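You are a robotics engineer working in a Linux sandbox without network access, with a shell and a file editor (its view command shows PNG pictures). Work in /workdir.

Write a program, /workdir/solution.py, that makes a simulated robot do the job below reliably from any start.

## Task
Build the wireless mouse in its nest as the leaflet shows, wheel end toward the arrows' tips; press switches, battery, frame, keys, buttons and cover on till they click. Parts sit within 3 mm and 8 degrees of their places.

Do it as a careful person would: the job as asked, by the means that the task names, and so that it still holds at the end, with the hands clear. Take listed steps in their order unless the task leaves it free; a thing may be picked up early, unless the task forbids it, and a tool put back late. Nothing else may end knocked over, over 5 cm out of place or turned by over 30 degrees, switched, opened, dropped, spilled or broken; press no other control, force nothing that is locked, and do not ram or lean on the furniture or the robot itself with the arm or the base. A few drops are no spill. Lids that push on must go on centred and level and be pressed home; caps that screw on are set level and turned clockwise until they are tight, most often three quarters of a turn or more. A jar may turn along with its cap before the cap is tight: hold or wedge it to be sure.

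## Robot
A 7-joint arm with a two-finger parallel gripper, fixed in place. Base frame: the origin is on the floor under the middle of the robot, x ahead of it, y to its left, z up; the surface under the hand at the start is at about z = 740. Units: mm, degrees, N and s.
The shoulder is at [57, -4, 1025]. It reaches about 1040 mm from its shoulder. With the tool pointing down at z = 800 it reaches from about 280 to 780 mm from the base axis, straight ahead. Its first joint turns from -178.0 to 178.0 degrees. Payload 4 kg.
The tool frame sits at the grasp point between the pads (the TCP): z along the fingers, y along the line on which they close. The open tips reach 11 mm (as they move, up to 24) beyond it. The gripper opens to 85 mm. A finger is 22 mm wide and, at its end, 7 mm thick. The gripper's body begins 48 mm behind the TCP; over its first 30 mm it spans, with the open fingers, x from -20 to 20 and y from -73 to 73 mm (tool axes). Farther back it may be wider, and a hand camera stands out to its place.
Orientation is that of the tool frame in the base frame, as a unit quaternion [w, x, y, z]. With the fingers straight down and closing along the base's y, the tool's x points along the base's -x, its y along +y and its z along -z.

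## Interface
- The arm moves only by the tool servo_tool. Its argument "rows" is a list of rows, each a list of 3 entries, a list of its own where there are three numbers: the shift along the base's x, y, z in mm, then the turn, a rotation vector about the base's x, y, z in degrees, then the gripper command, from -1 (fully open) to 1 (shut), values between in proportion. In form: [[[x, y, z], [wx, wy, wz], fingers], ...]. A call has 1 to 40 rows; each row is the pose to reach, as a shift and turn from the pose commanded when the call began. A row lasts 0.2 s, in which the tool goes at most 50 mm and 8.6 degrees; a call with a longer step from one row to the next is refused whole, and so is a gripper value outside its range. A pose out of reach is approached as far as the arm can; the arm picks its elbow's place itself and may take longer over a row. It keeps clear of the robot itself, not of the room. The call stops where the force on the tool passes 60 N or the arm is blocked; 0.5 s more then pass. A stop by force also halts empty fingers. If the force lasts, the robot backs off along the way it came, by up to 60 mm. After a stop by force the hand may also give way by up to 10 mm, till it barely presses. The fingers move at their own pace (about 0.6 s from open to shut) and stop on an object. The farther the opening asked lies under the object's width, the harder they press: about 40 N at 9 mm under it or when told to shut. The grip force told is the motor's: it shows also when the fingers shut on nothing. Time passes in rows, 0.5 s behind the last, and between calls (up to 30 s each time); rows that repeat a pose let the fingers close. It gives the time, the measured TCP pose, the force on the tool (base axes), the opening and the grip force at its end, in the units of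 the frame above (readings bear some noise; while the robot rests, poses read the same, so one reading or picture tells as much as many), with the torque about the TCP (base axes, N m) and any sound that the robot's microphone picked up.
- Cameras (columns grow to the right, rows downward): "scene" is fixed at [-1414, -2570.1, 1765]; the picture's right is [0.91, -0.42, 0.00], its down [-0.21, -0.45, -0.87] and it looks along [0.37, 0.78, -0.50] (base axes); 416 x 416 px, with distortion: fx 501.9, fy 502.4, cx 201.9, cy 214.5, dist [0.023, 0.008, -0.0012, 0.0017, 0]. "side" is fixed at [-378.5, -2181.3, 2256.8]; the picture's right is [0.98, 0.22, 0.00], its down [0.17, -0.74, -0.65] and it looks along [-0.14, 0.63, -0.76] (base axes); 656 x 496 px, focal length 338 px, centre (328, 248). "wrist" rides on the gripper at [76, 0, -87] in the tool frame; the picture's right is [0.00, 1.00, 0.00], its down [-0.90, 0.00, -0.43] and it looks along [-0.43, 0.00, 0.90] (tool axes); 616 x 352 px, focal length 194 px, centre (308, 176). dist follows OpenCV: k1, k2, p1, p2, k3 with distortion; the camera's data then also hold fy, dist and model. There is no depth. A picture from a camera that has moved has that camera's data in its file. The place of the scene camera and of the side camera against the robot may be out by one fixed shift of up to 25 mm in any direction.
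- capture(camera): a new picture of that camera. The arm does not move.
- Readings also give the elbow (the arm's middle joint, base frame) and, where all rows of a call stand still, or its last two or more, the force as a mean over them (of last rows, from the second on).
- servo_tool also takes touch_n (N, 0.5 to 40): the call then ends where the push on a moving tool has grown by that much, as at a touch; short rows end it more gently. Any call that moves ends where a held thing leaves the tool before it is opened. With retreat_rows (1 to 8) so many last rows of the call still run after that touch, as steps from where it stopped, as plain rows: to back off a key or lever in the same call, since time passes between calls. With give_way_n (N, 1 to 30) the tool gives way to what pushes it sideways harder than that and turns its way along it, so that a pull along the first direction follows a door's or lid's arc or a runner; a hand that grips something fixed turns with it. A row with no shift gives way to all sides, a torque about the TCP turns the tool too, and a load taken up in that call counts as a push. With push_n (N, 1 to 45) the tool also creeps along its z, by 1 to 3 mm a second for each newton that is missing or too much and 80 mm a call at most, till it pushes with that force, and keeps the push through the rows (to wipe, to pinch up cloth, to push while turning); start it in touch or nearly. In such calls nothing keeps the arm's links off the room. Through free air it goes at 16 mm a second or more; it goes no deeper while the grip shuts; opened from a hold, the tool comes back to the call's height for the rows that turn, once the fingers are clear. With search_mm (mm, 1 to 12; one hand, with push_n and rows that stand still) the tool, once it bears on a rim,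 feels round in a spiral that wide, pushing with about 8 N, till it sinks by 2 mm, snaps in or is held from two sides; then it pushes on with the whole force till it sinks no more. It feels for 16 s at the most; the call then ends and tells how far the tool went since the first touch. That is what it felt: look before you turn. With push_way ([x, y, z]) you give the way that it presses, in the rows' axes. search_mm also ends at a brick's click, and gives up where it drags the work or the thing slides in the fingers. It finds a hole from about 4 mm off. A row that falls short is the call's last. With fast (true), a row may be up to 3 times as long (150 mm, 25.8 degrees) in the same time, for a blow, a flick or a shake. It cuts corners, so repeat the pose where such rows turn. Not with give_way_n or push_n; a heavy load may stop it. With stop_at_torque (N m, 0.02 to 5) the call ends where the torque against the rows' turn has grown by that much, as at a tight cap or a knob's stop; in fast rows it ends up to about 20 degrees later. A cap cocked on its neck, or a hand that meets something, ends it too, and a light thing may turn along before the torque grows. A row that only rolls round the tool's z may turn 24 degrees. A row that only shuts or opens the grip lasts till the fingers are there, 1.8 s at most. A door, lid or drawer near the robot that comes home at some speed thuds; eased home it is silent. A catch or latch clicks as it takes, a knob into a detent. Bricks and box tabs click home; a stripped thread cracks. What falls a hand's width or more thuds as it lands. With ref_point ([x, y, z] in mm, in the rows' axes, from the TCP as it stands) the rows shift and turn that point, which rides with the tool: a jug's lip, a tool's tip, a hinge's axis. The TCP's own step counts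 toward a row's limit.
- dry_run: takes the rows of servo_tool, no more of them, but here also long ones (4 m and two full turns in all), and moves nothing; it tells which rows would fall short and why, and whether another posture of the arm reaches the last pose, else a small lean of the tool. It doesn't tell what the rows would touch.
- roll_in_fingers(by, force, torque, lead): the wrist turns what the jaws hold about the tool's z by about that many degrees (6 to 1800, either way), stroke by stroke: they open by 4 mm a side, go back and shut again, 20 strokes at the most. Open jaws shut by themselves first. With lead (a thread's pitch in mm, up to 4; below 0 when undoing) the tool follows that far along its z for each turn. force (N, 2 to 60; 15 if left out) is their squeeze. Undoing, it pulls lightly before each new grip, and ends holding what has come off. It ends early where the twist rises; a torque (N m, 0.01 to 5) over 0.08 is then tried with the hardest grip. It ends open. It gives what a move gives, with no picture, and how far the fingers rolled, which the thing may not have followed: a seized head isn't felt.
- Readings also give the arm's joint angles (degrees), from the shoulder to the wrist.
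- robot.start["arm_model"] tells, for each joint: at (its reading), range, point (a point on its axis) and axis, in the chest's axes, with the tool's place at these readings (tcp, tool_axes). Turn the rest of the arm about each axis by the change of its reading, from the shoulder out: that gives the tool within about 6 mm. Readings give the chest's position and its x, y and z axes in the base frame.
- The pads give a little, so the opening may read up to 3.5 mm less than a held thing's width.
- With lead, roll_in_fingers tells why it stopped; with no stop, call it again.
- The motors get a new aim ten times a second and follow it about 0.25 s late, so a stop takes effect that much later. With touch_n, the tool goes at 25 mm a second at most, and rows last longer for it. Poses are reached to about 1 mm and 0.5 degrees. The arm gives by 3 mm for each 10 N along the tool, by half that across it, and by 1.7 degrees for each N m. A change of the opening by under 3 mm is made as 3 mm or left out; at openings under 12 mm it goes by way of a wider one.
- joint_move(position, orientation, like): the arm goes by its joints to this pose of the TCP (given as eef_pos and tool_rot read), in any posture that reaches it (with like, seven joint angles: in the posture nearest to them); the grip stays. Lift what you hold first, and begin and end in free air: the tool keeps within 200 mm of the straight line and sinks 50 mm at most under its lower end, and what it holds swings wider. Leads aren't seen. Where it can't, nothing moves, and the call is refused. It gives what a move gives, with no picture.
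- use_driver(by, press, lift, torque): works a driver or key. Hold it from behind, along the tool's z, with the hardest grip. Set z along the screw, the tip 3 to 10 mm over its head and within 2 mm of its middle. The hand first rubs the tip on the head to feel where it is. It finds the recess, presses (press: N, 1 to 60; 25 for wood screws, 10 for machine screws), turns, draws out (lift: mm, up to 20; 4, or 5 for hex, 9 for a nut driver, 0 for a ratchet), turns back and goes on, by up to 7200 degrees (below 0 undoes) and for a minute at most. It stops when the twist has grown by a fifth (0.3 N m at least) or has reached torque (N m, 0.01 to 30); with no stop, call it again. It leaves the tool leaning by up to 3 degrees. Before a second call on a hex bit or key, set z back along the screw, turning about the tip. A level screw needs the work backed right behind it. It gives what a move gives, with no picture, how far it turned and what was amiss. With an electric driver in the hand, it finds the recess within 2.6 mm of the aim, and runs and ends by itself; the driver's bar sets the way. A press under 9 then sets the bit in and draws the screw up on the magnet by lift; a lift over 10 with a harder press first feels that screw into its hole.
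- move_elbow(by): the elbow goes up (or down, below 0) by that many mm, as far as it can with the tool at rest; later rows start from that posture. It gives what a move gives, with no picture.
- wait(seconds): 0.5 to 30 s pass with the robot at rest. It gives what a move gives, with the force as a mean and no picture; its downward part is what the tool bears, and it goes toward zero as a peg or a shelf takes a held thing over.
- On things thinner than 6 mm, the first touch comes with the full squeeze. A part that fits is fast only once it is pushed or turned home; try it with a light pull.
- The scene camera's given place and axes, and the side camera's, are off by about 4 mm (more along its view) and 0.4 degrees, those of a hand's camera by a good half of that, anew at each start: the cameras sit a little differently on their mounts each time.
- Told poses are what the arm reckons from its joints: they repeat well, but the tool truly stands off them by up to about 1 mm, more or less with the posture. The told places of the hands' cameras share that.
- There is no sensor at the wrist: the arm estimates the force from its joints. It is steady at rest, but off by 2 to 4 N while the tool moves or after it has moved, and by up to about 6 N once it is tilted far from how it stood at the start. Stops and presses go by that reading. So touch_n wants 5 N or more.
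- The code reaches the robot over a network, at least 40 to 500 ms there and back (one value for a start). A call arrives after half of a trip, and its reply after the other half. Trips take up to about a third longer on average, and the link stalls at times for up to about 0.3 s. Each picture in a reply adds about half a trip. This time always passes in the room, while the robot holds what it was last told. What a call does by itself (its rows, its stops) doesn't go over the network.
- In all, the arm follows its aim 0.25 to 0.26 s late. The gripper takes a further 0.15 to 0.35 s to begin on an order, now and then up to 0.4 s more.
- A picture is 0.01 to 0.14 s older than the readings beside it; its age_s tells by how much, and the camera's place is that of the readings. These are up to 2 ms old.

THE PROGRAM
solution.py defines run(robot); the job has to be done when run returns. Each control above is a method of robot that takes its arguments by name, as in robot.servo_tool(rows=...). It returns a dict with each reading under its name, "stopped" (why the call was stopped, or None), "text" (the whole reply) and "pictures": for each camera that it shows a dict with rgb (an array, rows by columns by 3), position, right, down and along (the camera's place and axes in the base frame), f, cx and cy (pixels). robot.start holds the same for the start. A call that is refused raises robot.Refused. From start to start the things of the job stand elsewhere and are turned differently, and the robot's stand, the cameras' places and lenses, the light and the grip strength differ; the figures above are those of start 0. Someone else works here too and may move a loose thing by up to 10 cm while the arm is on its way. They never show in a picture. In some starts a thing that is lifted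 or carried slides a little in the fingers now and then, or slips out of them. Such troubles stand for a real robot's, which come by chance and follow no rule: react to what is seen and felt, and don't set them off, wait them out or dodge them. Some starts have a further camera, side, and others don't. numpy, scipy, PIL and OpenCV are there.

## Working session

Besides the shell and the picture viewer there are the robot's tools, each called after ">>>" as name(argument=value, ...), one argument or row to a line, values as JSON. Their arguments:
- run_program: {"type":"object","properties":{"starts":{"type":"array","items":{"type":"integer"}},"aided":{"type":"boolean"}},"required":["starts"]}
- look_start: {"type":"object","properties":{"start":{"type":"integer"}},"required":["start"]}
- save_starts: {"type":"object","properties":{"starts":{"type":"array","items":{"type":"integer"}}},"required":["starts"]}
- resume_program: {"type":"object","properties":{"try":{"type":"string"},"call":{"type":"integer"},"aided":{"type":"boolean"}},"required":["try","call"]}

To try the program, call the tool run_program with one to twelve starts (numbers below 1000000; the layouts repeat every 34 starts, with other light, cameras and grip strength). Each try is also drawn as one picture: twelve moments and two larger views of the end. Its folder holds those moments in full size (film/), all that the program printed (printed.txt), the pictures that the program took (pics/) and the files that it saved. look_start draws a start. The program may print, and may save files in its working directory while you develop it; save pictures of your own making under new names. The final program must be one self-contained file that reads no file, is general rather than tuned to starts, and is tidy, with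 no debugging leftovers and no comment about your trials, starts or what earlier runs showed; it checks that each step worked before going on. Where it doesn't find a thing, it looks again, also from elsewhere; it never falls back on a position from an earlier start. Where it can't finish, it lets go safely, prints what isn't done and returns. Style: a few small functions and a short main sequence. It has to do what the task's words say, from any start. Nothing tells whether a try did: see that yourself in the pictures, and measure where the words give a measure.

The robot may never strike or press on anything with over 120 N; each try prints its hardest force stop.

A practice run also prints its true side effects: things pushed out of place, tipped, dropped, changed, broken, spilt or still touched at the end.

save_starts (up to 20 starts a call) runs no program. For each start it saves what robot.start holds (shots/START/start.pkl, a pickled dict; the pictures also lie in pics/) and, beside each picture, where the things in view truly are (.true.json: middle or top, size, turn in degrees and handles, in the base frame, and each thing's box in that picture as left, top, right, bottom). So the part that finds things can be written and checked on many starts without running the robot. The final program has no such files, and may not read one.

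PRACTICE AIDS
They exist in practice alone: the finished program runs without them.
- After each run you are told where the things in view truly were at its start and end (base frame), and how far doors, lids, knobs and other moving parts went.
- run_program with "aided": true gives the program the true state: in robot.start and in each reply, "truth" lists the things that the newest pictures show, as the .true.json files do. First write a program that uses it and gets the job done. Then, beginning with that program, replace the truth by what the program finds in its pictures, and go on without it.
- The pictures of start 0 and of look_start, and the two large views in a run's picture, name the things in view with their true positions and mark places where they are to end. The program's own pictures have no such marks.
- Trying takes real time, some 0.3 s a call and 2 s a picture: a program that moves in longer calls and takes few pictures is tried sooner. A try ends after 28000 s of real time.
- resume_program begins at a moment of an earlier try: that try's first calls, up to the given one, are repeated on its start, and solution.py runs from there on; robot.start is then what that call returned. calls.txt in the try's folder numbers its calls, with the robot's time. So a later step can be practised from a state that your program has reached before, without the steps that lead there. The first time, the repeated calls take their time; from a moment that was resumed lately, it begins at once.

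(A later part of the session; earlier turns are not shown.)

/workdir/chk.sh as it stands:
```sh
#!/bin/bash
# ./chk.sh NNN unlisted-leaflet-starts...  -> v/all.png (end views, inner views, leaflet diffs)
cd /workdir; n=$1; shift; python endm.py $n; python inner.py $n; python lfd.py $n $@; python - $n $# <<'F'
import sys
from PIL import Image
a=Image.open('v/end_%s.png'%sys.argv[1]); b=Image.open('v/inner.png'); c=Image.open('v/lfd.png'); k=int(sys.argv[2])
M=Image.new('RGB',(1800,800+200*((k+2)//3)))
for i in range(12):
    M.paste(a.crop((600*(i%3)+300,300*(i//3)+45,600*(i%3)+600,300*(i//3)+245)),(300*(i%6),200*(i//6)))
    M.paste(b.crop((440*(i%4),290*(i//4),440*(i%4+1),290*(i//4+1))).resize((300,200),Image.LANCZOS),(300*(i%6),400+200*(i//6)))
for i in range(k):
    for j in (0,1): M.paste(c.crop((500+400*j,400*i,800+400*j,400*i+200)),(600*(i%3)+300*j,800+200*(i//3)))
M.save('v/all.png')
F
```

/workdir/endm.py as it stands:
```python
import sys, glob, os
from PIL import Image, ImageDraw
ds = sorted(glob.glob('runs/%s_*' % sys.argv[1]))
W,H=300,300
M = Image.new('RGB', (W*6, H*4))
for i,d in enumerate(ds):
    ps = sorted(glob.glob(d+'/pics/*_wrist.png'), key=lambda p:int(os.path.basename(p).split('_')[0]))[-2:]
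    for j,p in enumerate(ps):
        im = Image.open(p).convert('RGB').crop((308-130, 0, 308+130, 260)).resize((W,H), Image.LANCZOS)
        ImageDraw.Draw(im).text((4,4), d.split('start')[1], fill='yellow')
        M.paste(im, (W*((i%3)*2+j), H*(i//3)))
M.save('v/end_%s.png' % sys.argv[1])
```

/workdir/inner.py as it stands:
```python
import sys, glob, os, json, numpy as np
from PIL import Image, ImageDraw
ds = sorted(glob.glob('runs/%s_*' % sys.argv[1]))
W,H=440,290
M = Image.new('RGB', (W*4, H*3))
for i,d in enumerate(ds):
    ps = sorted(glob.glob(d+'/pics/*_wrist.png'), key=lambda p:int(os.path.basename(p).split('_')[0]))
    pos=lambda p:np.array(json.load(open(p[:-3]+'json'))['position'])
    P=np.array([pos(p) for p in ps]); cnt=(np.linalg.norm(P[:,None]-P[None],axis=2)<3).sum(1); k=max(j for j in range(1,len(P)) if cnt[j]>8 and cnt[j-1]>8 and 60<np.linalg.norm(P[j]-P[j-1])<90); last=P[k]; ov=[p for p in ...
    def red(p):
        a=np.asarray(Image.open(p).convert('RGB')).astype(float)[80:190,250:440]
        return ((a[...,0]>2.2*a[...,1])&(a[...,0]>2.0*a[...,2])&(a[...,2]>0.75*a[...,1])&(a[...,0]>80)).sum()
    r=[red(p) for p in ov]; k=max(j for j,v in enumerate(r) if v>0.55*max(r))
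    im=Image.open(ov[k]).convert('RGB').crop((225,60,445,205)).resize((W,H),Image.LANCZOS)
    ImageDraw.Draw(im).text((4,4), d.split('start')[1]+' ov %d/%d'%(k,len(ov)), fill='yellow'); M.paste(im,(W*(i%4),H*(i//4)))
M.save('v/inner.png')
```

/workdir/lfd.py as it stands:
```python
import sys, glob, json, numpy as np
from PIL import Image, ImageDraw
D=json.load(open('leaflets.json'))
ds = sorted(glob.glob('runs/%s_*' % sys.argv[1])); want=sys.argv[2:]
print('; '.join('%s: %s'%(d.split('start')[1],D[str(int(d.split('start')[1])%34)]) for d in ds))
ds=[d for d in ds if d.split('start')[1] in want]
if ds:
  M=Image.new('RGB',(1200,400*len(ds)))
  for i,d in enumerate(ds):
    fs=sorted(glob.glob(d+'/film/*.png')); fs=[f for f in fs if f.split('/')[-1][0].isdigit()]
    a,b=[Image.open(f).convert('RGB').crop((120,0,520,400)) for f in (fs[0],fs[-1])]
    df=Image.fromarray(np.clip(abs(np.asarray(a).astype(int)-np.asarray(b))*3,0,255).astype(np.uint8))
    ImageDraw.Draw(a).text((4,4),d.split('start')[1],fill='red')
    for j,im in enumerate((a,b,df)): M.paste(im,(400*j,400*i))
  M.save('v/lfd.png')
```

View /workdir/v/seq264.png

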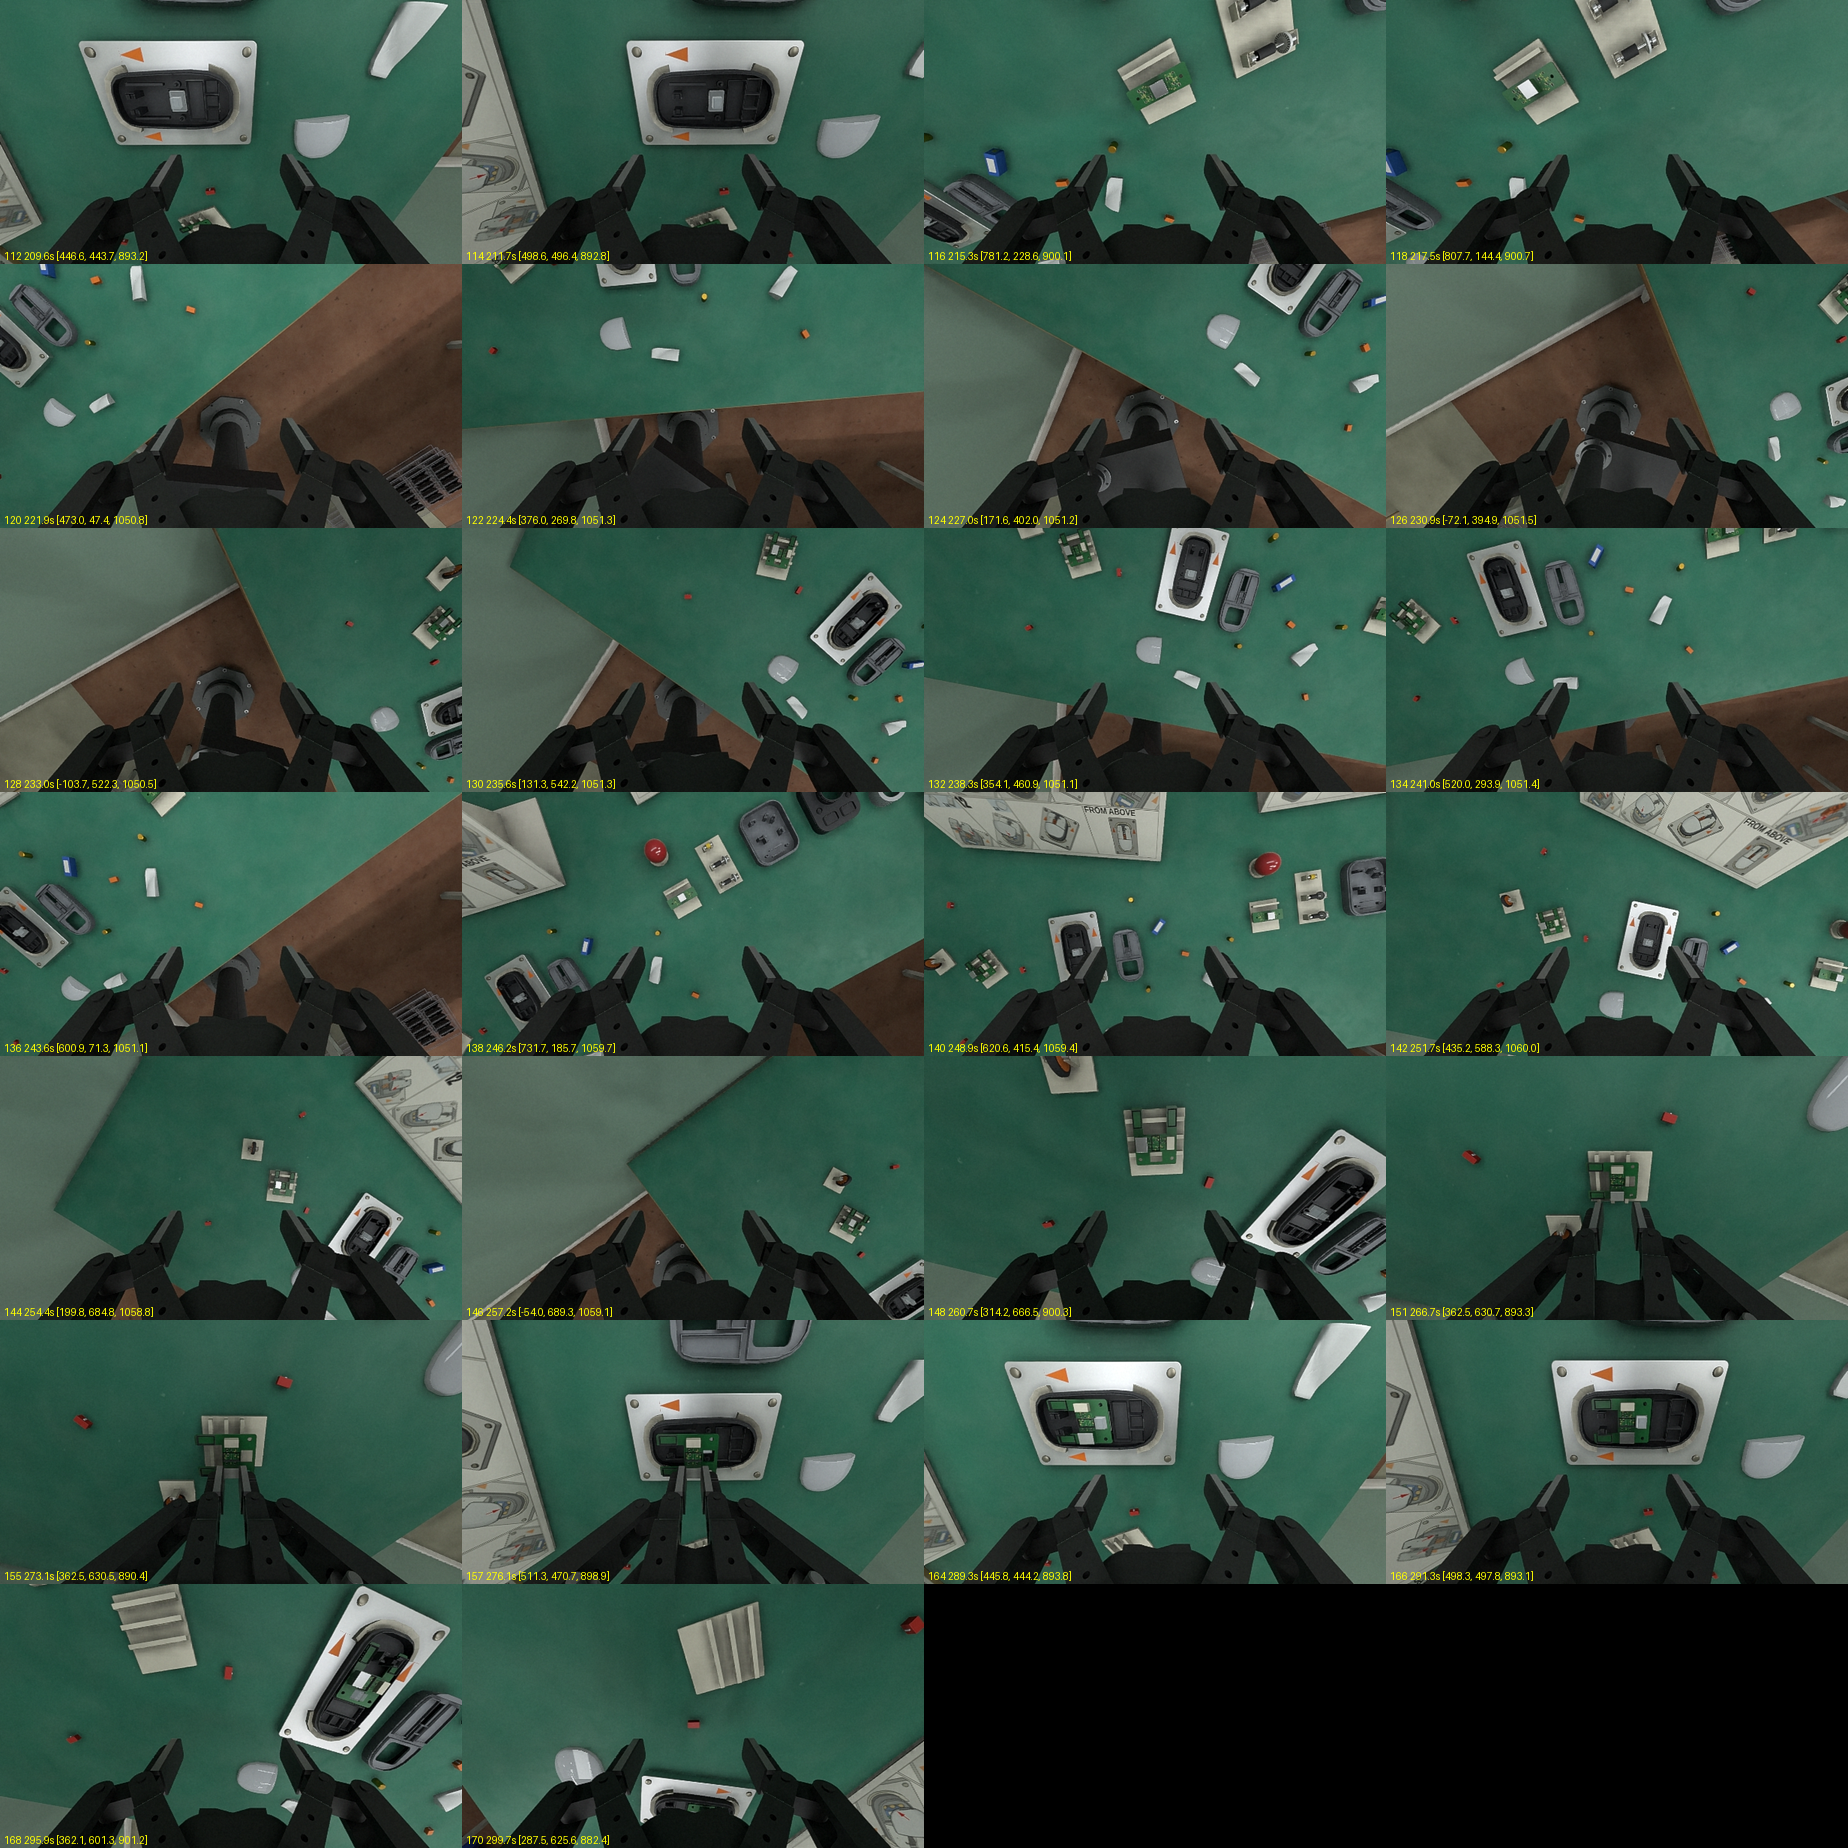

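View /workdir/v/seq.png

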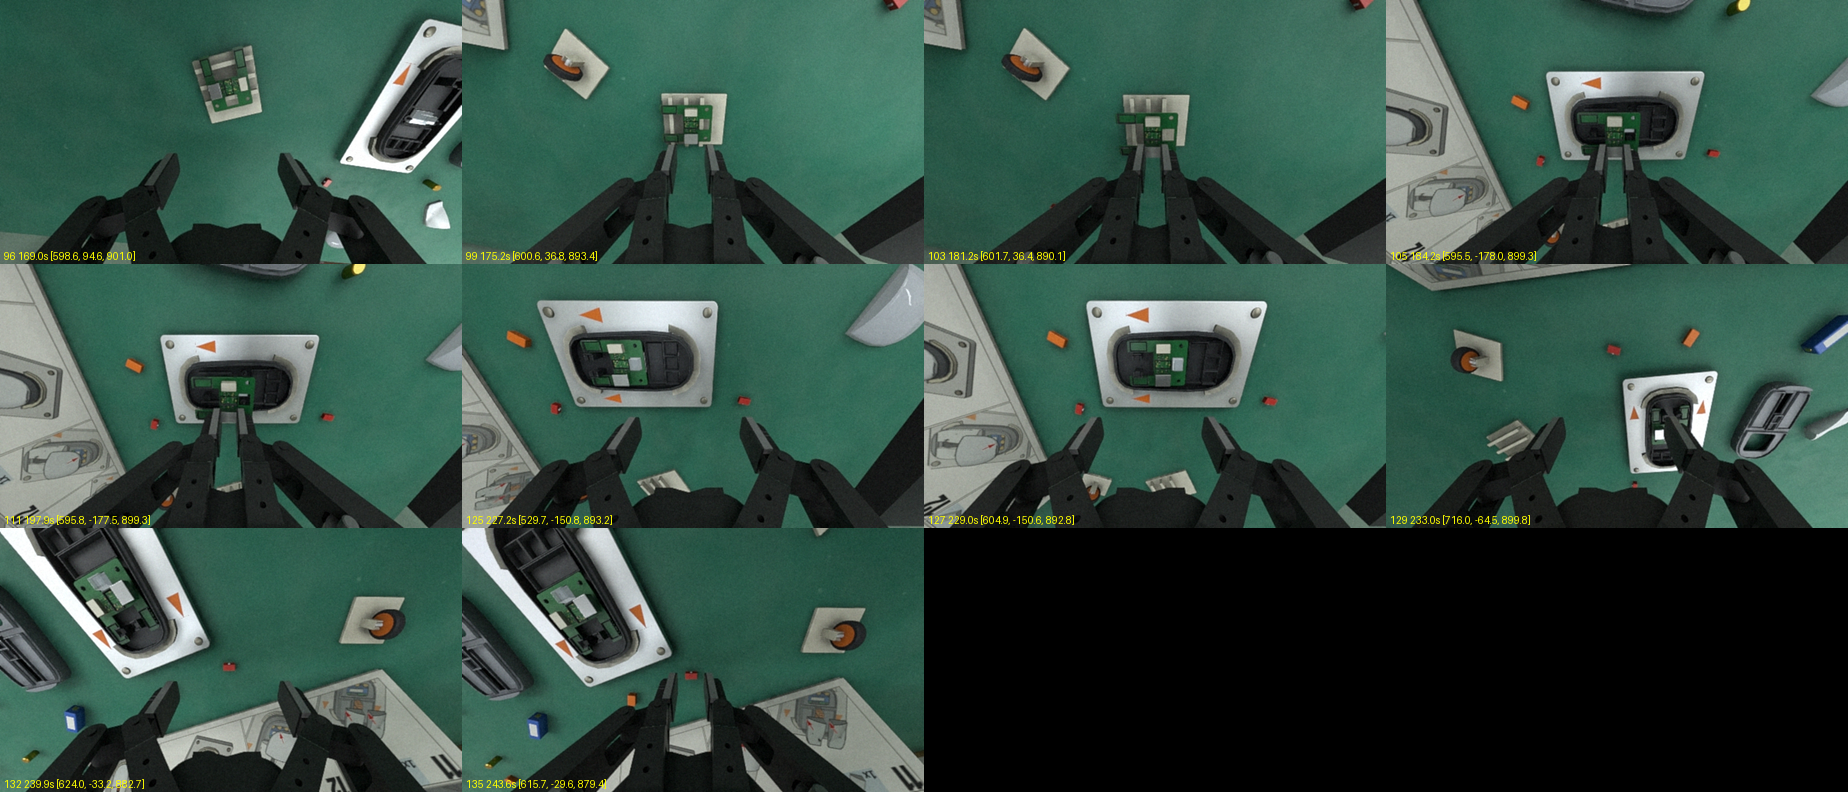

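```bash
cd /workdir; cmp solution.py bak/final_e.py
```

```text
(no output)
```

>>> run_program(
  starts=[271,273,274,275,276,277,278,279,280,281,282,283],
  aided=false,
)

```text
start 271: the program ran to its end; ended at 1445 s after 698 calls; force stops 0; side effects: none; picture: runs/068_start271/film.png
truly, at the start (base frame, mm): mouse bottom middle [663.0, 5.0, 749.0], turned -176.0 degrees; sensor lens middle [512.0, 119.0, 746.0], turned -168.0 degrees; mouse board middle [490.0, -29.0, 757.0], turned -93.0 degrees; scroll wheel middle [630.0, 120.0, 758.0], turned 8.0 degrees; brass weight middle [558.0, -79.0, 747.0], turned 85.0 degrees; brass weight middle [532.0, -460.0, 747.0], turned 36.0 degrees; micro switch middle [560.0, -47.0, 743.0], turned 178.0 degrees; micro switch middle [624.0, 217.0, 743.0], turned 22.0 degrees; battery pack middle [738.0, -404.0, 746.0], turned 95.0 degrees; mouse frame middle [389.0, -135.0, 748.0], turned -103.0 degrees; speed key middle [675.0, -267.0, 743.0], turned 109.0 degrees; speed key middle [422.0, -294.0, 743.0], turned -4.0 degrees; left mouse button middle [529.0, -382.0, 748.0], turned 82.0 degrees; right mouse button middle [398.0, -477.0, 748.0], turned -172.0 degrees; palm cover middle [493.0, -301.0, 748.0], turned -37.0 degrees; board rest middle [482.0, -29.0, 746.0], turned -93.0 degrees
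truly, at the end (base frame, mm): mouse bottom middle [585.0, -170.0, 759.0], turned -90.0 degrees; scroll wheel middle [618.0, -170.0, 766.0], turned 0.0 degrees; brass weight middle [548.0, -171.0, 759.0], turned 86.0 degrees; brass weight middle [548.0, -157.0, 759.0], turned 12.0 degrees; brass weight middle [548.0, -185.0, 759.0], turned -21.0 degrees; battery pack middle [563.0, -171.0, 759.0], turned 90.0 degrees; mouse frame middle [585.0, -170.0, 766.0], turned -90.0 degrees; speed key middle [598.0, -170.0, 778.0], turned -90.0 degrees; speed key middle [587.0, -170.0, 778.0], turned -90.0 degrees; left mouse button middle [609.0, -154.0, 778.0], turned -91.0 degrees; right mouse button middle [609.0, -187.0, 778.0], turned -90.0 degrees; palm cover middle [554.0, -170.0, 779.0], turned -90.0 degrees; board rest middle [482.0, -29.0, 746.0], turned -93.0 degrees; wheel stand middle [630.0, 120.0, 750.0], turned -82.0 degrees; mouse leaflet middle [863.0, -212.0, 873.0], turned -91.0 degrees
The mouse is built.

start 273: the program ran to its end; ended at 1326 s after 653 calls; force stops 0; side effects: none; picture: runs/068_start273/film.png
truly, at the start (base frame, mm): mouse bottom middle [446.0, 172.0, 749.0], turned -3.0 degrees; mouse board middle [575.0, 209.0, 757.0], turned -69.0 degrees; scroll wheel middle [690.0, 261.0, 758.0], turned -17.0 degrees; brass weight middle [599.0, -260.0, 747.0], turned -154.0 degrees; battery pack middle [538.0, -198.0, 746.0], turned -134.0 degrees; mouse frame middle [386.0, -107.0, 748.0], turned -49.0 degrees; speed key middle [588.0, -326.0, 743.0], turned 126.0 degrees; speed key middle [633.0, -140.0, 743.0], turned 51.0 degrees; left mouse button middle [679.0, 102.0, 748.0], turned 122.0 degrees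; right mouse button middle [466.0, -296.0, 748.0], turned -46.0 degrees; palm cover middle [418.0, 21.0, 748.0], turned -138.0 degrees; board rest middle [568.0, 206.0, 746.0], turned -69.0 degrees; wheel stand middle [690.0, 260.0, 750.0], turned -107.0 degrees
truly, at the end (base frame, mm): mouse bottom middle [585.0, -20.0, 759.0], turned -90.0 degrees; scroll wheel middle [618.0, -20.0, 766.0], turned 0.0 degrees; brass weight middle [548.0, -20.0, 759.0], turned -16.0 degrees; brass weight middle [548.0, -34.0, 759.0], turned 138.0 degrees; battery pack middle [563.0, -20.0, 759.0], turned -90.0 degrees; mouse frame middle [585.0, -20.0, 766.0], turned -90.0 degrees; speed key middle [587.0, -20.0, 778.0], turned -89.0 degrees; speed key middle [598.0, -20.0, 778.0], turned -91.0 degrees; left mouse button middle [609.0, -3.0, 778.0], turned -91.0 degrees; right mouse button middle [609.0, -37.0, 778.0], turned -90.0 degrees; palm cover middle [554.0, -20.0, 779.0], turned -91.0 degrees; board rest middle [568.0, 206.0, 746.0], turned -69.0 degrees; mouse leaflet middle [861.0, -16.0, 873.0], turned -87.0 degrees
The mouse is built.

start 274: the program ran to its end; ended at 1369 s after 713 calls; force stops 0; side effects: none; picture: runs/068_start274/film.png
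truly, at the start (base frame, mm): mouse bottom middle [105.0, 421.0, 749.0], turned -142.0 degrees; sensor lens middle [428.0, 511.0, 746.0], turned -40.0 degrees; micro switch middle [385.0, 489.0, 743.0], turned 136.0 degrees; battery pack middle [516.0, 325.0, 746.0], turned 132.0 degrees; mouse frame middle [612.0, 393.0, 748.0], turned 16.0 degrees; speed key middle [573.0, 514.0, 743.0], turned -27.0 degrees; speed key middle [611.0, 217.0, 743.0], turned -99.0 degrees; left mouse button middle [668.0, 263.0, 748.0], turned 76.0 degrees; right mouse button middle [559.0, 190.0, 748.0], turned 53.0 degrees; palm cover middle [510.0, 119.0, 748.0], turned 78.0 degrees; trackball board middle [763.0, 148.0, 757.0], turned -45.0 degrees; board rest middle [763.0, 148.0, 746.0], turned -45.0 degrees; encoder roller middle [826.0, 62.0, 753.0], turned -135.0 degrees
truly, at the end (base frame, mm): mouse bottom middle [463.0, 435.0, 759.0], turned -45.0 degrees; mouse board middle [474.0, 446.0, 763.0], turned -45.0 degrees; brass weight middle [427.0, 419.0, 759.0], turned -124.0 degrees; brass weight middle [437.0, 409.0, 759.0], turned -179.0 degrees; brass weight middle [447.0, 399.0, 759.0], turned 21.0 degrees; battery pack middle [448.0, 420.0, 759.0], turned 135.0 degrees; mouse frame middle [463.0, 435.0, 766.0], turned -45.0 degrees; speed key middle [464.0, 436.0, 778.0], turned -44.0 degrees; left mouse button middle [468.0, 464.0, 778.0], turned -45.0 degrees; right mouse button middle [492.0, 440.0, 778.0], turned -44.0 degrees; palm cover middle [441.0, 413.0, 779.0], turned -45.0 degrees; board rest middle [246.0, 446.0, 746.0], turned -8.0 degrees; wheel stand middle [277.0, 623.0, 750.0], turned -33.0 degrees
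The mouse is built.

start 275: the program ran to its end; ended at 1709 s after 732 calls; force stops 0; side effects: none; picture: runs/068_start275/film.png
truly, at the start (base frame, mm): mouse bottom middle [373.0, 384.0, 749.0], turned 126.0 degrees; sensor lens middle [496.0, 519.0, 746.0], turned -25.0 degrees; mouse board middle [395.0, 561.0, 757.0], turned -60.0 degrees; scroll wheel middle [337.0, 736.0, 758.0], turned 41.0 degrees; brass weight middle [491.0, 284.0, 747.0], turned -74.0 degrees; brass weight middle [421.0, 341.0, 747.0], turned -77.0 degrees; micro switch middle [313.0, 504.0, 743.0], turned -17.0 degrees; micro switch middle [221.0, 598.0, 743.0], turned 105.0 degrees; battery pack middle [828.0, 239.0, 746.0], turned -66.0 degrees; mouse frame middle [624.0, 306.0, 748.0], turned 166.0 degrees; speed key middle [584.0, 380.0, 743.0], turned 23.0 degrees; left mouse button middle [828.0, 435.0, 748.0], turned -137.0 degrees; right mouse button middle [661.0, 51.0, 748.0], turned 156.0 degrees; palm cover middle [419.0, 230.0, 748.0], turned -149.0 degrees; board rest middle [388.0, 557.0, 746.0], turned -60.0 degrees
truly, at the end (base frame, mm): mouse bottom middle [534.0, 435.0, 759.0], turned -45.0 degrees; mouse board middle [545.0, 446.0, 763.0], turned -44.0 degrees; mouse frame middle [534.0, 435.0, 766.0], turned -45.0 degrees; left mouse button middle [539.0, 464.0, 778.0], turned -46.0 degrees; right mouse button middle [563.0, 440.0, 778.0], turned -45.0 degrees; palm cover middle [512.0, 413.0, 779.0], turned -45.0 degrees; board rest middle [388.0, 557.0, 746.0], turned -60.0 degrees
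The mouse is built.

start 276: the program ran to its end; ended at 1262 s after 702 calls; force stops 0; side effects: none; picture: runs/068_start276/film.png
truly, at the start (base frame, mm): mouse bottom middle [273.0, 425.0, 749.0], turned -87.0 degrees; sensor lens middle [253.0, 705.0, 746.0], turned -71.0 degrees; mouse board middle [227.0, 544.0, 757.0], turned -28.0 degrees; micro switch middle [135.0, 687.0, 743.0], turned 62.0 degrees; mouse frame middle [457.0, 359.0, 748.0], turned -22.0 degrees; palm cover middle [569.0, 248.0, 748.0], turned 38.0 degrees; board rest middle [224.0, 537.0, 746.0], turned -28.0 degrees
truly, at the end (base frame, mm): mouse bottom middle [427.0, 470.0, 759.0], turned -45.0 degrees; mouse board middle [439.0, 481.0, 763.0], turned -45.0 degrees; brass weight middle [392.0, 454.0, 759.0], turned 42.0 degrees; brass weight middle [402.0, 444.0, 759.0], turned -151.0 degrees; brass weight middle [412.0, 434.0, 759.0], turned -150.0 degrees; battery pack middle [412.0, 455.0, 759.0], turned 135.0 degrees; mouse frame middle [427.0, 470.0, 766.0], turned -45.0 degrees; right mouse button middle [456.0, 475.0, 778.0], turned -44.0 degrees; palm cover middle [406.0, 448.0, 779.0], turned -45.0 degrees; board rest middle [224.0, 537.0, 746.0], turned -28.0 degrees
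The mouse is built.

start 277: the program ran to its end; ended at 1422 s after 766 calls; force stops 0; side effects: none; picture: runs/068_start277/film.png
truly, at the start (base frame, mm): mouse bottom middle [400.0, -112.0, 749.0], turned 117.0 degrees; sensor lens middle [405.0, 308.0, 746.0], turned 80.0 degrees; mouse board middle [467.0, 131.0, 757.0], turned -83.0 degrees; scroll wheel middle [603.0, 294.0, 758.0], turned -25.0 degrees; brass weight middle [538.0, -251.0, 747.0], turned -130.0 degrees; micro switch middle [362.0, 275.0, 743.0], turned 128.0 degrees; micro switch middle [404.0, 232.0, 743.0], turned -62.0 degrees; battery pack middle [524.0, -303.0, 746.0], turned 108.0 degrees; mouse frame middle [628.0, -74.0, 748.0], turned -91.0 degrees; speed key middle [393.0, 9.0, 743.0], turned -106.0 degrees; speed key middle [528.0, -176.0, 743.0], turned -104.0 degrees; left mouse button middle [434.0, -349.0, 748.0], turned 81.0 degrees; right mouse button middle [634.0, -264.0, 748.0], turned -146.0 degrees; palm cover middle [294.0, -221.0, 748.0], turned -48.0 degrees; board rest middle [459.0, 130.0, 746.0], turned -83.0 degrees; wheel stand middle [604.0, 294.0, 750.0], turned -115.0 degrees
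truly, at the end (base frame, mm): mouse bottom middle [535.0, 30.0, 759.0], turned -90.0 degrees; scroll wheel middle [568.0, 30.0, 766.0], turned 0.0 degrees; brass weight middle [498.0, 30.0, 759.0], turned 36.0 degrees; brass weight middle [498.0, 16.0, 759.0], turned 123.0 degrees; battery pack middle [513.0, 30.0, 759.0], turned 90.0 degrees; mouse frame middle [535.0, 30.0, 766.0], turned -90.0 degrees; speed key middle [548.0, 30.0, 778.0], turned 89.0 degrees; speed key middle [537.0, 30.0, 778.0], turned 90.0 degrees; left mouse button middle [559.0, 47.0, 778.0], turned -91.0 degrees; right mouse button middle [559.0, 13.0, 778.0], turned -90.0 degrees; palm cover middle [504.0, 30.0, 779.0], turned -90.0 degrees; board rest middle [459.0, 130.0, 746.0], turned -83.0 degrees; wheel stand middle [603.0, 294.0, 750.0], turned -115.0 degrees; mouse leaflet middle [819.0, -5.0, 873.0], turned -95.0 degrees
The mouse is built.

start 278: the program ran to its end; ended at 1311 s after 684 calls; force stops 0; side effects: none; picture: runs/068_start278/film.png
truly, at the start (base frame, mm): mouse bottom middle [436.0, 44.0, 749.0], turned 5.0 degrees; mouse board middle [637.0, 133.0, 757.0], turned -68.0 degrees; scroll wheel middle [505.0, 196.0, 758.0], turned 5.0 degrees; battery pack middle [656.0, -331.0, 746.0], turned -16.0 degrees; mouse frame middle [564.0, -135.0, 748.0], turned -90.0 degrees; speed key middle [450.0, -150.0, 743.0], turned 86.0 degrees; right mouse button middle [333.0, -318.0, 748.0], turned 171.0 degrees; palm cover middle [384.0, -210.0, 748.0], turned -53.0 degrees; wheel stand middle [505.0, 196.0, 750.0], turned -85.0 degrees; board rest middle [630.0, 130.0, 746.0], turned -68.0 degrees
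truly, at the end (base frame, mm): mouse bottom middle [585.0, -20.0, 759.0], turned -90.0 degrees; scroll wheel middle [618.0, -20.0, 766.0], turned 0.0 degrees; brass weight middle [548.0, -21.0, 759.0], turned -166.0 degrees; brass weight middle [548.0, -35.0, 759.0], turned -177.0 degrees; battery pack middle [563.0, -21.0, 759.0], turned 90.0 degrees; mouse frame middle [585.0, -20.0, 766.0], turned -90.0 degrees; speed key middle [598.0, -20.0, 778.0], turned -90.0 degrees; speed key middle [587.0, -20.0, 778.0], turned -90.0 degrees; left mouse button middle [608.0, -3.0, 778.0], turned -90.0 degrees; right mouse button middle [609.0, -37.0, 778.0], turned -89.0 degrees; palm cover middle [554.0, -21.0, 779.0], turned -90.0 degrees; wheel stand middle [505.0, 195.0, 750.0], turned -85.0 degrees; board rest middle [630.0, 130.0, 746.0], turned -68.0 degrees; mouse leaflet middle [880.0, -27.0, 873.0], turned -92.0 degrees
The mouse is built.

start 279: the program ran to its end; ended at 1576 s after 726 calls; force stops 0; side effects: none; picture: runs/068_start279/film.png
truly, at the start (base frame, mm): mouse bottom middle [474.0, 443.0, 749.0], turned -47.0 degrees; sensor lens middle [452.0, 686.0, 746.0], turned -20.0 degrees; mouse board middle [417.0, 558.0, 757.0], turned -15.0 degrees; scroll wheel middle [302.0, 540.0, 758.0], turned 36.0 degrees; micro switch middle [336.0, 682.0, 743.0], turned 42.0 degrees; battery pack middle [539.0, 199.0, 746.0], turned 13.0 degrees; mouse frame middle [626.0, 150.0, 748.0], turned 128.0 degrees; left mouse button middle [719.0, 88.0, 748.0], turned 124.0 degrees; right mouse button middle [741.0, 320.0, 748.0], turned -136.0 degrees; palm cover middle [463.0, 179.0, 748.0], turned -141.0 degrees; wheel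 stand middle [302.0, 540.0, 750.0], turned -54.0 degrees; board rest middle [415.0, 551.0, 746.0], turned -15.0 degrees
truly, at the end (base frame, mm): mouse bottom middle [534.0, 364.0, 759.0], turned -45.0 degrees; mouse board middle [545.0, 375.0, 763.0], turned -45.0 degrees; brass weight middle [498.0, 348.0, 759.0], turned 78.0 degrees; brass weight middle [508.0, 338.0, 759.0], turned -155.0 degrees; brass weight middle [518.0, 328.0, 759.0], turned -150.0 degrees; battery pack middle [519.0, 349.0, 759.0], turned -45.0 degrees; mouse frame middle [534.0, 364.0, 766.0], turned -45.0 degrees; speed key middle [535.0, 365.0, 778.0], turned -45.0 degrees; left mouse button middle [539.0, 393.0, 778.0], turned -46.0 degrees; right mouse button middle [563.0, 369.0, 778.0], turned -45.0 degrees; palm cover middle [512.0, 342.0, 779.0], turned -46.0 degrees; wheel stand middle [302.0, 540.0, 750.0], turned -54.0 degrees; board rest middle [415.0, 551.0, 746.0], turned -15.0 degrees
The mouse is built.

start 280: the program ran to its end; ended at 1515 s after 706 calls; force stops 0; side effects: none; picture: runs/068_start280/film.png
truly, at the start (base frame, mm): mouse bottom middle [429.0, 249.0, 749.0], turned -138.0 degrees; sensor lens middle [340.0, 419.0, 746.0], turned -157.0 degrees; mouse board middle [359.0, 649.0, 757.0], turned -64.0 degrees; scroll wheel middle [433.0, 710.0, 758.0], turned 73.0 degrees; battery pack middle [711.0, 319.0, 746.0], turned 161.0 degrees; mouse frame middle [515.0, 623.0, 748.0], turned 76.0 degrees; speed key middle [376.0, 533.0, 743.0], turned 83.0 degrees; left mouse button middle [471.0, 325.0, 748.0], turned -24.0 degrees; right mouse button middle [571.0, 355.0, 748.0], turned -30.0 degrees; palm cover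 middle [567.0, 228.0, 748.0], turned -114.0 degrees; board rest middle [352.0, 646.0, 746.0], turned -64.0 degrees
truly, at the end (base frame, mm): mouse bottom middle [498.0, 470.0, 759.0], turned -45.0 degrees; mouse board middle [509.0, 481.0, 763.0], turned -45.0 degrees; mouse frame middle [498.0, 470.0, 766.0], turned -45.0 degrees; left mouse button middle [503.0, 499.0, 778.0], turned -46.0 degrees; right mouse button middle [527.0, 475.0, 778.0], turned -46.0 degrees; palm cover middle [476.0, 448.0, 779.0], turned -45.0 degrees; board rest middle [351.0, 646.0, 746.0], turned -64.0 degrees
The mouse is built.

start 281: the program ran to its end; ended at 1493 s after 685 calls; force stops 0; side effects: none; picture: runs/068_start281/film.png
truly, at the start (base frame, mm): mouse bottom middle [548.0, 143.0, 749.0], turned -120.0 degrees; sensor lens middle [372.0, 195.0, 746.0], turned -166.0 degrees; mouse board middle [613.0, 251.0, 757.0], turned -86.0 degrees; scroll wheel middle [464.0, 333.0, 758.0], turned -17.0 degrees; micro switch middle [459.0, 234.0, 743.0], turned 1.0 degrees; battery pack middle [443.0, -147.0, 746.0], turned 134.0 degrees; mouse frame middle [524.0, -67.0, 748.0], turned 73.0 degrees; speed key middle [463.0, 51.0, 743.0], turned -154.0 degrees; left mouse button middle [360.0, -97.0, 748.0], turned 74.0 degrees; right mouse button middle [523.0, -271.0, 748.0], turned 29.0 degrees; palm cover middle [654.0, -121.0, 748.0], turned -139.0 degrees; trackball board middle [594.0, -385.0, 757.0], turned -90.0 degrees; board rest middle [594.0, -385.0, 746.0], turned -90.0 degrees; encoder roller middle [577.0, -491.0, 753.0], turned 180.0 degrees
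truly, at the end (base frame, mm): mouse bottom middle [585.0, 30.0, 759.0], turned -90.0 degrees; scroll wheel middle [618.0, 30.0, 766.0], turned 1.0 degrees; brass weight middle [548.0, 44.0, 759.0], turned -51.0 degrees; brass weight middle [548.0, 15.0, 759.0], turned -93.0 degrees; brass weight middle [548.0, 30.0, 759.0], turned 39.0 degrees; battery pack middle [563.0, 30.0, 759.0], turned 90.0 degrees; mouse frame middle [585.0, 30.0, 766.0], turned -90.0 degrees; speed key middle [587.0, 30.0, 778.0], turned 90.0 degrees; speed key middle [598.0, 30.0, 778.0], turned 90.0 degrees; left mouse button middle [609.0, 47.0, 778.0], turned -91.0 degrees; right mouse button middle [608.0, 13.0, 778.0], turned -90.0 degrees; palm cover middle [554.0, 30.0, 779.0], turned -90.0 degrees; board rest middle [605.0, 251.0, 746.0], turned -86.0 degrees; wheel stand middle [464.0, 333.0, 750.0], turned -108.0 degrees; mouse leaflet middle [865.0, -6.0, 873.0], turned -89.0 degrees
The mouse is built.

start 282: the program ran to its end; ended at 1322 s after 682 calls; force stops 0; side effects: none; picture: runs/068_start282/film.png
truly, at the start (base frame, mm): mouse bottom middle [394.0, 10.0, 749.0], turned 138.0 degrees; sensor lens middle [415.0, 166.0, 746.0], turned 140.0 degrees; mouse board middle [667.0, 66.0, 757.0], turned -57.0 degrees; scroll wheel middle [706.0, 190.0, 758.0], turned 7.0 degrees; battery pack middle [365.0, -342.0, 746.0], turned -15.0 degrees; mouse frame middle [620.0, -302.0, 748.0], turned -178.0 degrees; left mouse button middle [505.0, -362.0, 748.0], turned 122.0 degrees; right mouse button middle [496.0, -210.0, 748.0], turned 108.0 degrees; palm cover middle [406.0, -230.0, 748.0], turned -167.0 degrees
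truly, at the end (base frame, mm): mouse bottom middle [585.0, -120.0, 759.0], turned -90.0 degrees; scroll wheel middle [618.0, -120.0, 766.0], turned 1.0 degrees; brass weight middle [548.0, -120.0, 759.0], turned -146.0 degrees; brass weight middle [548.0, -106.0, 759.0], turned -32.0 degrees; brass weight middle [548.0, -134.0, 759.0], turned -83.0 degrees; battery pack middle [563.0, -120.0, 759.0], turned 90.0 degrees; mouse frame middle [585.0, -120.0, 766.0], turned -90.0 degrees; speed key middle [598.0, -120.0, 778.0], turned -90.0 degrees; speed key middle [587.0, -120.0, 778.0], turned -90.0 degrees; left mouse button middle [609.0, -103.0, 778.0], turned -91.0 degrees; right mouse button middle [609.0, -137.0, 778.0], turned -89.0 degrees; palm cover middle [554.0, -120.0, 779.0], turned -90.0 degrees; board rest middle [660.0, 62.0, 746.0], turned -57.0 degrees; wheel stand middle [706.0, 190.0, 750.0], turned -83.0 degrees; mouse leaflet middle [870.0, -124.0, 873.0], turned -88.0 degrees
The mouse is built.

start 283: the program ran to its end; ended at 1540 s after 729 calls; force stops 0; side effects: none; picture: runs/068_start283/film.png
truly, at the start (base frame, mm): mouse bottom middle [467.0, 232.0, 749.0], turned 72.0 degrees; sensor lens middle [572.0, 45.0, 746.0], turned -85.0 degrees; mouse board middle [428.0, 60.0, 757.0], turned -63.0 degrees; scroll wheel middle [606.0, 112.0, 758.0], turned 23.0 degrees; brass weight middle [398.0, -330.0, 747.0], turned -91.0 degrees; battery pack middle [509.0, -285.0, 746.0], turned -104.0 degrees; mouse frame middle [409.0, -63.0, 748.0], turned 129.0 degrees; speed key middle [710.0, -489.0, 743.0], turned 77.0 degrees; speed key middle [503.0, -501.0, 743.0], turned -67.0 degrees; left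 mouse button middle [651.0, -279.0, 748.0], turned 149.0 degrees; right mouse button middle [693.0, -404.0, 748.0], turned -93.0 degrees; palm cover middle [534.0, -413.0, 748.0], turned 0.0 degrees; board rest middle [421.0, 56.0, 746.0], turned -63.0 degrees; wheel stand middle [606.0, 112.0, 750.0], turned -67.0 degrees; mouse leaflet middle [831.0, -118.0, 873.0], turned -88.0 degrees
truly, at the end (base frame, mm): mouse bottom middle [585.0, -120.0, 759.0], turned -89.0 degrees; scroll wheel middle [618.0, -120.0, 766.0], turned 1.0 degrees; brass weight middle [548.0, -121.0, 759.0], turned -154.0 degrees; brass weight middle [548.0, -135.0, 759.0], turned -148.0 degrees; battery pack middle [563.0, -121.0, 759.0], turned -89.0 degrees; mouse frame middle [585.0, -120.0, 766.0], turned -90.0 degrees; speed key middle [598.0, -120.0, 778.0], turned -89.0 degrees; speed key middle [587.0, -120.0, 778.0], turned -89.0 degrees; left mouse button middle [608.0, -103.0, 778.0], turned -90.0 degrees; right mouse button middle [609.0, -137.0, 778.0], turned -88.0 degrees; palm cover middle [554.0, -121.0, 779.0], turned -90.0 degrees; board rest middle [421.0, 56.0, 746.0], turned -63.0 degrees; wheel stand middle [606.0, 113.0, 750.0], turned -67.0 degrees; mouse leaflet middle [831.0, -118.0, 873.0], turned -88.0 degrees
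The mouse is built.
```

```bash
cd /workdir; ./chk.sh 068 274 275 276 279 280; python ev.py 068
```

```text
271: [[863.0, -212.0], -91.0]; 273: [[861.0, -16.0], -87.0]; 274: [[657.0, 623.0], -43.0]; 275: [[647.0, 636.0], -47.0]; 276: [[654.0, 660.0], -45.0]; 277: [[819.0, -5.0], -95.0]; 278: [[880.0, -27.0], -92.0]; 279: [[730.0, 563.0], -49.0]; 280: [[719.0, 678.0], -49.0]; 281: [[865.0, -6.0], -89.0]; 282: [[870.0, -124.0], -88.0]; 283: [[831.0, -118.0], -88.0]
068_start271 O....O...HO...H!9O......HOO.......HOO.......HOO...HO...HO...HO...HO......HOO...H!6OO.........HOO.........HOO...HOO...HOO...HOO
068_start273 O....O...HO...HO........HOO.......HOO........HOO...HO...HO...HO...HO...HOO...O....H!6OO.......HOO.......HO...HOO...HOO...HOO
068_start274 O....O...O....HO...HO.......HOO....O........HOO..O....HOO...HO...OO......HO...HO...HOO...H!6OO...........HOO........HO....HOO...HOO...HOO
068_start275 O....O...HO...HO........HOO........HOO......HOO......H!5O...HO...HO...HO......HOO...H!7OO..........HO.......HO..O...O.......HOO...HOO...HOO
068_start276 O....O......HO...HO.......HOO.........HOO........HOO...HO...HO...HO......HO..O....HOO...H!6OO.........HO.......HO....HOO...HOO...HOO
068_start277 O..O.....O...H!17O...HO........HOOOO........HOO.......O....HOO...HO...HO...HO...O....HO...HOO...H!6OO........HO........HO....O....HOO...HOO...H!12H!10....HOO
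068_start278 O....O...HO...HO............HOO........HOO........HOO...H!5O...HO...HO...HO...HOO...H!6OO.......HOO........HO...HOO...HOO...HOO
068_start279 O.....O......HO...HO.......HOO......HOO.........HOO...H!5O...HO...HO...HO...HOO...H!6OO....O.........HO..........HO....HOO......HOO...HOO
068_start280 O.....O...HO......HO.......HOO.........HOO...........HOO......H!5O...HO...HO....HO......HOO......H!6OO.......HO.......HOO....HOO...HOO...HOO
068_start281 O..................O.....HO...HO........H!14OO......HOO.......HOO.....H!5O...HO...HO...HO...HOO...H!6OO.......HOO.......HOO...HOO...HOO...HOO
068_start282 O....O...HO...HO...........HOO........HOO......HOO...HO...HO...HO......HO...HOO...H!6OO........HO........HO....HOO...HOO...HOO
068_start283 O....O...HO...HO.............HOO.......HOO..........HOO...HO...HO...HO...HO...HOO...O....H!6OO...........HO.......HO...HOO......HOO...HOO
```

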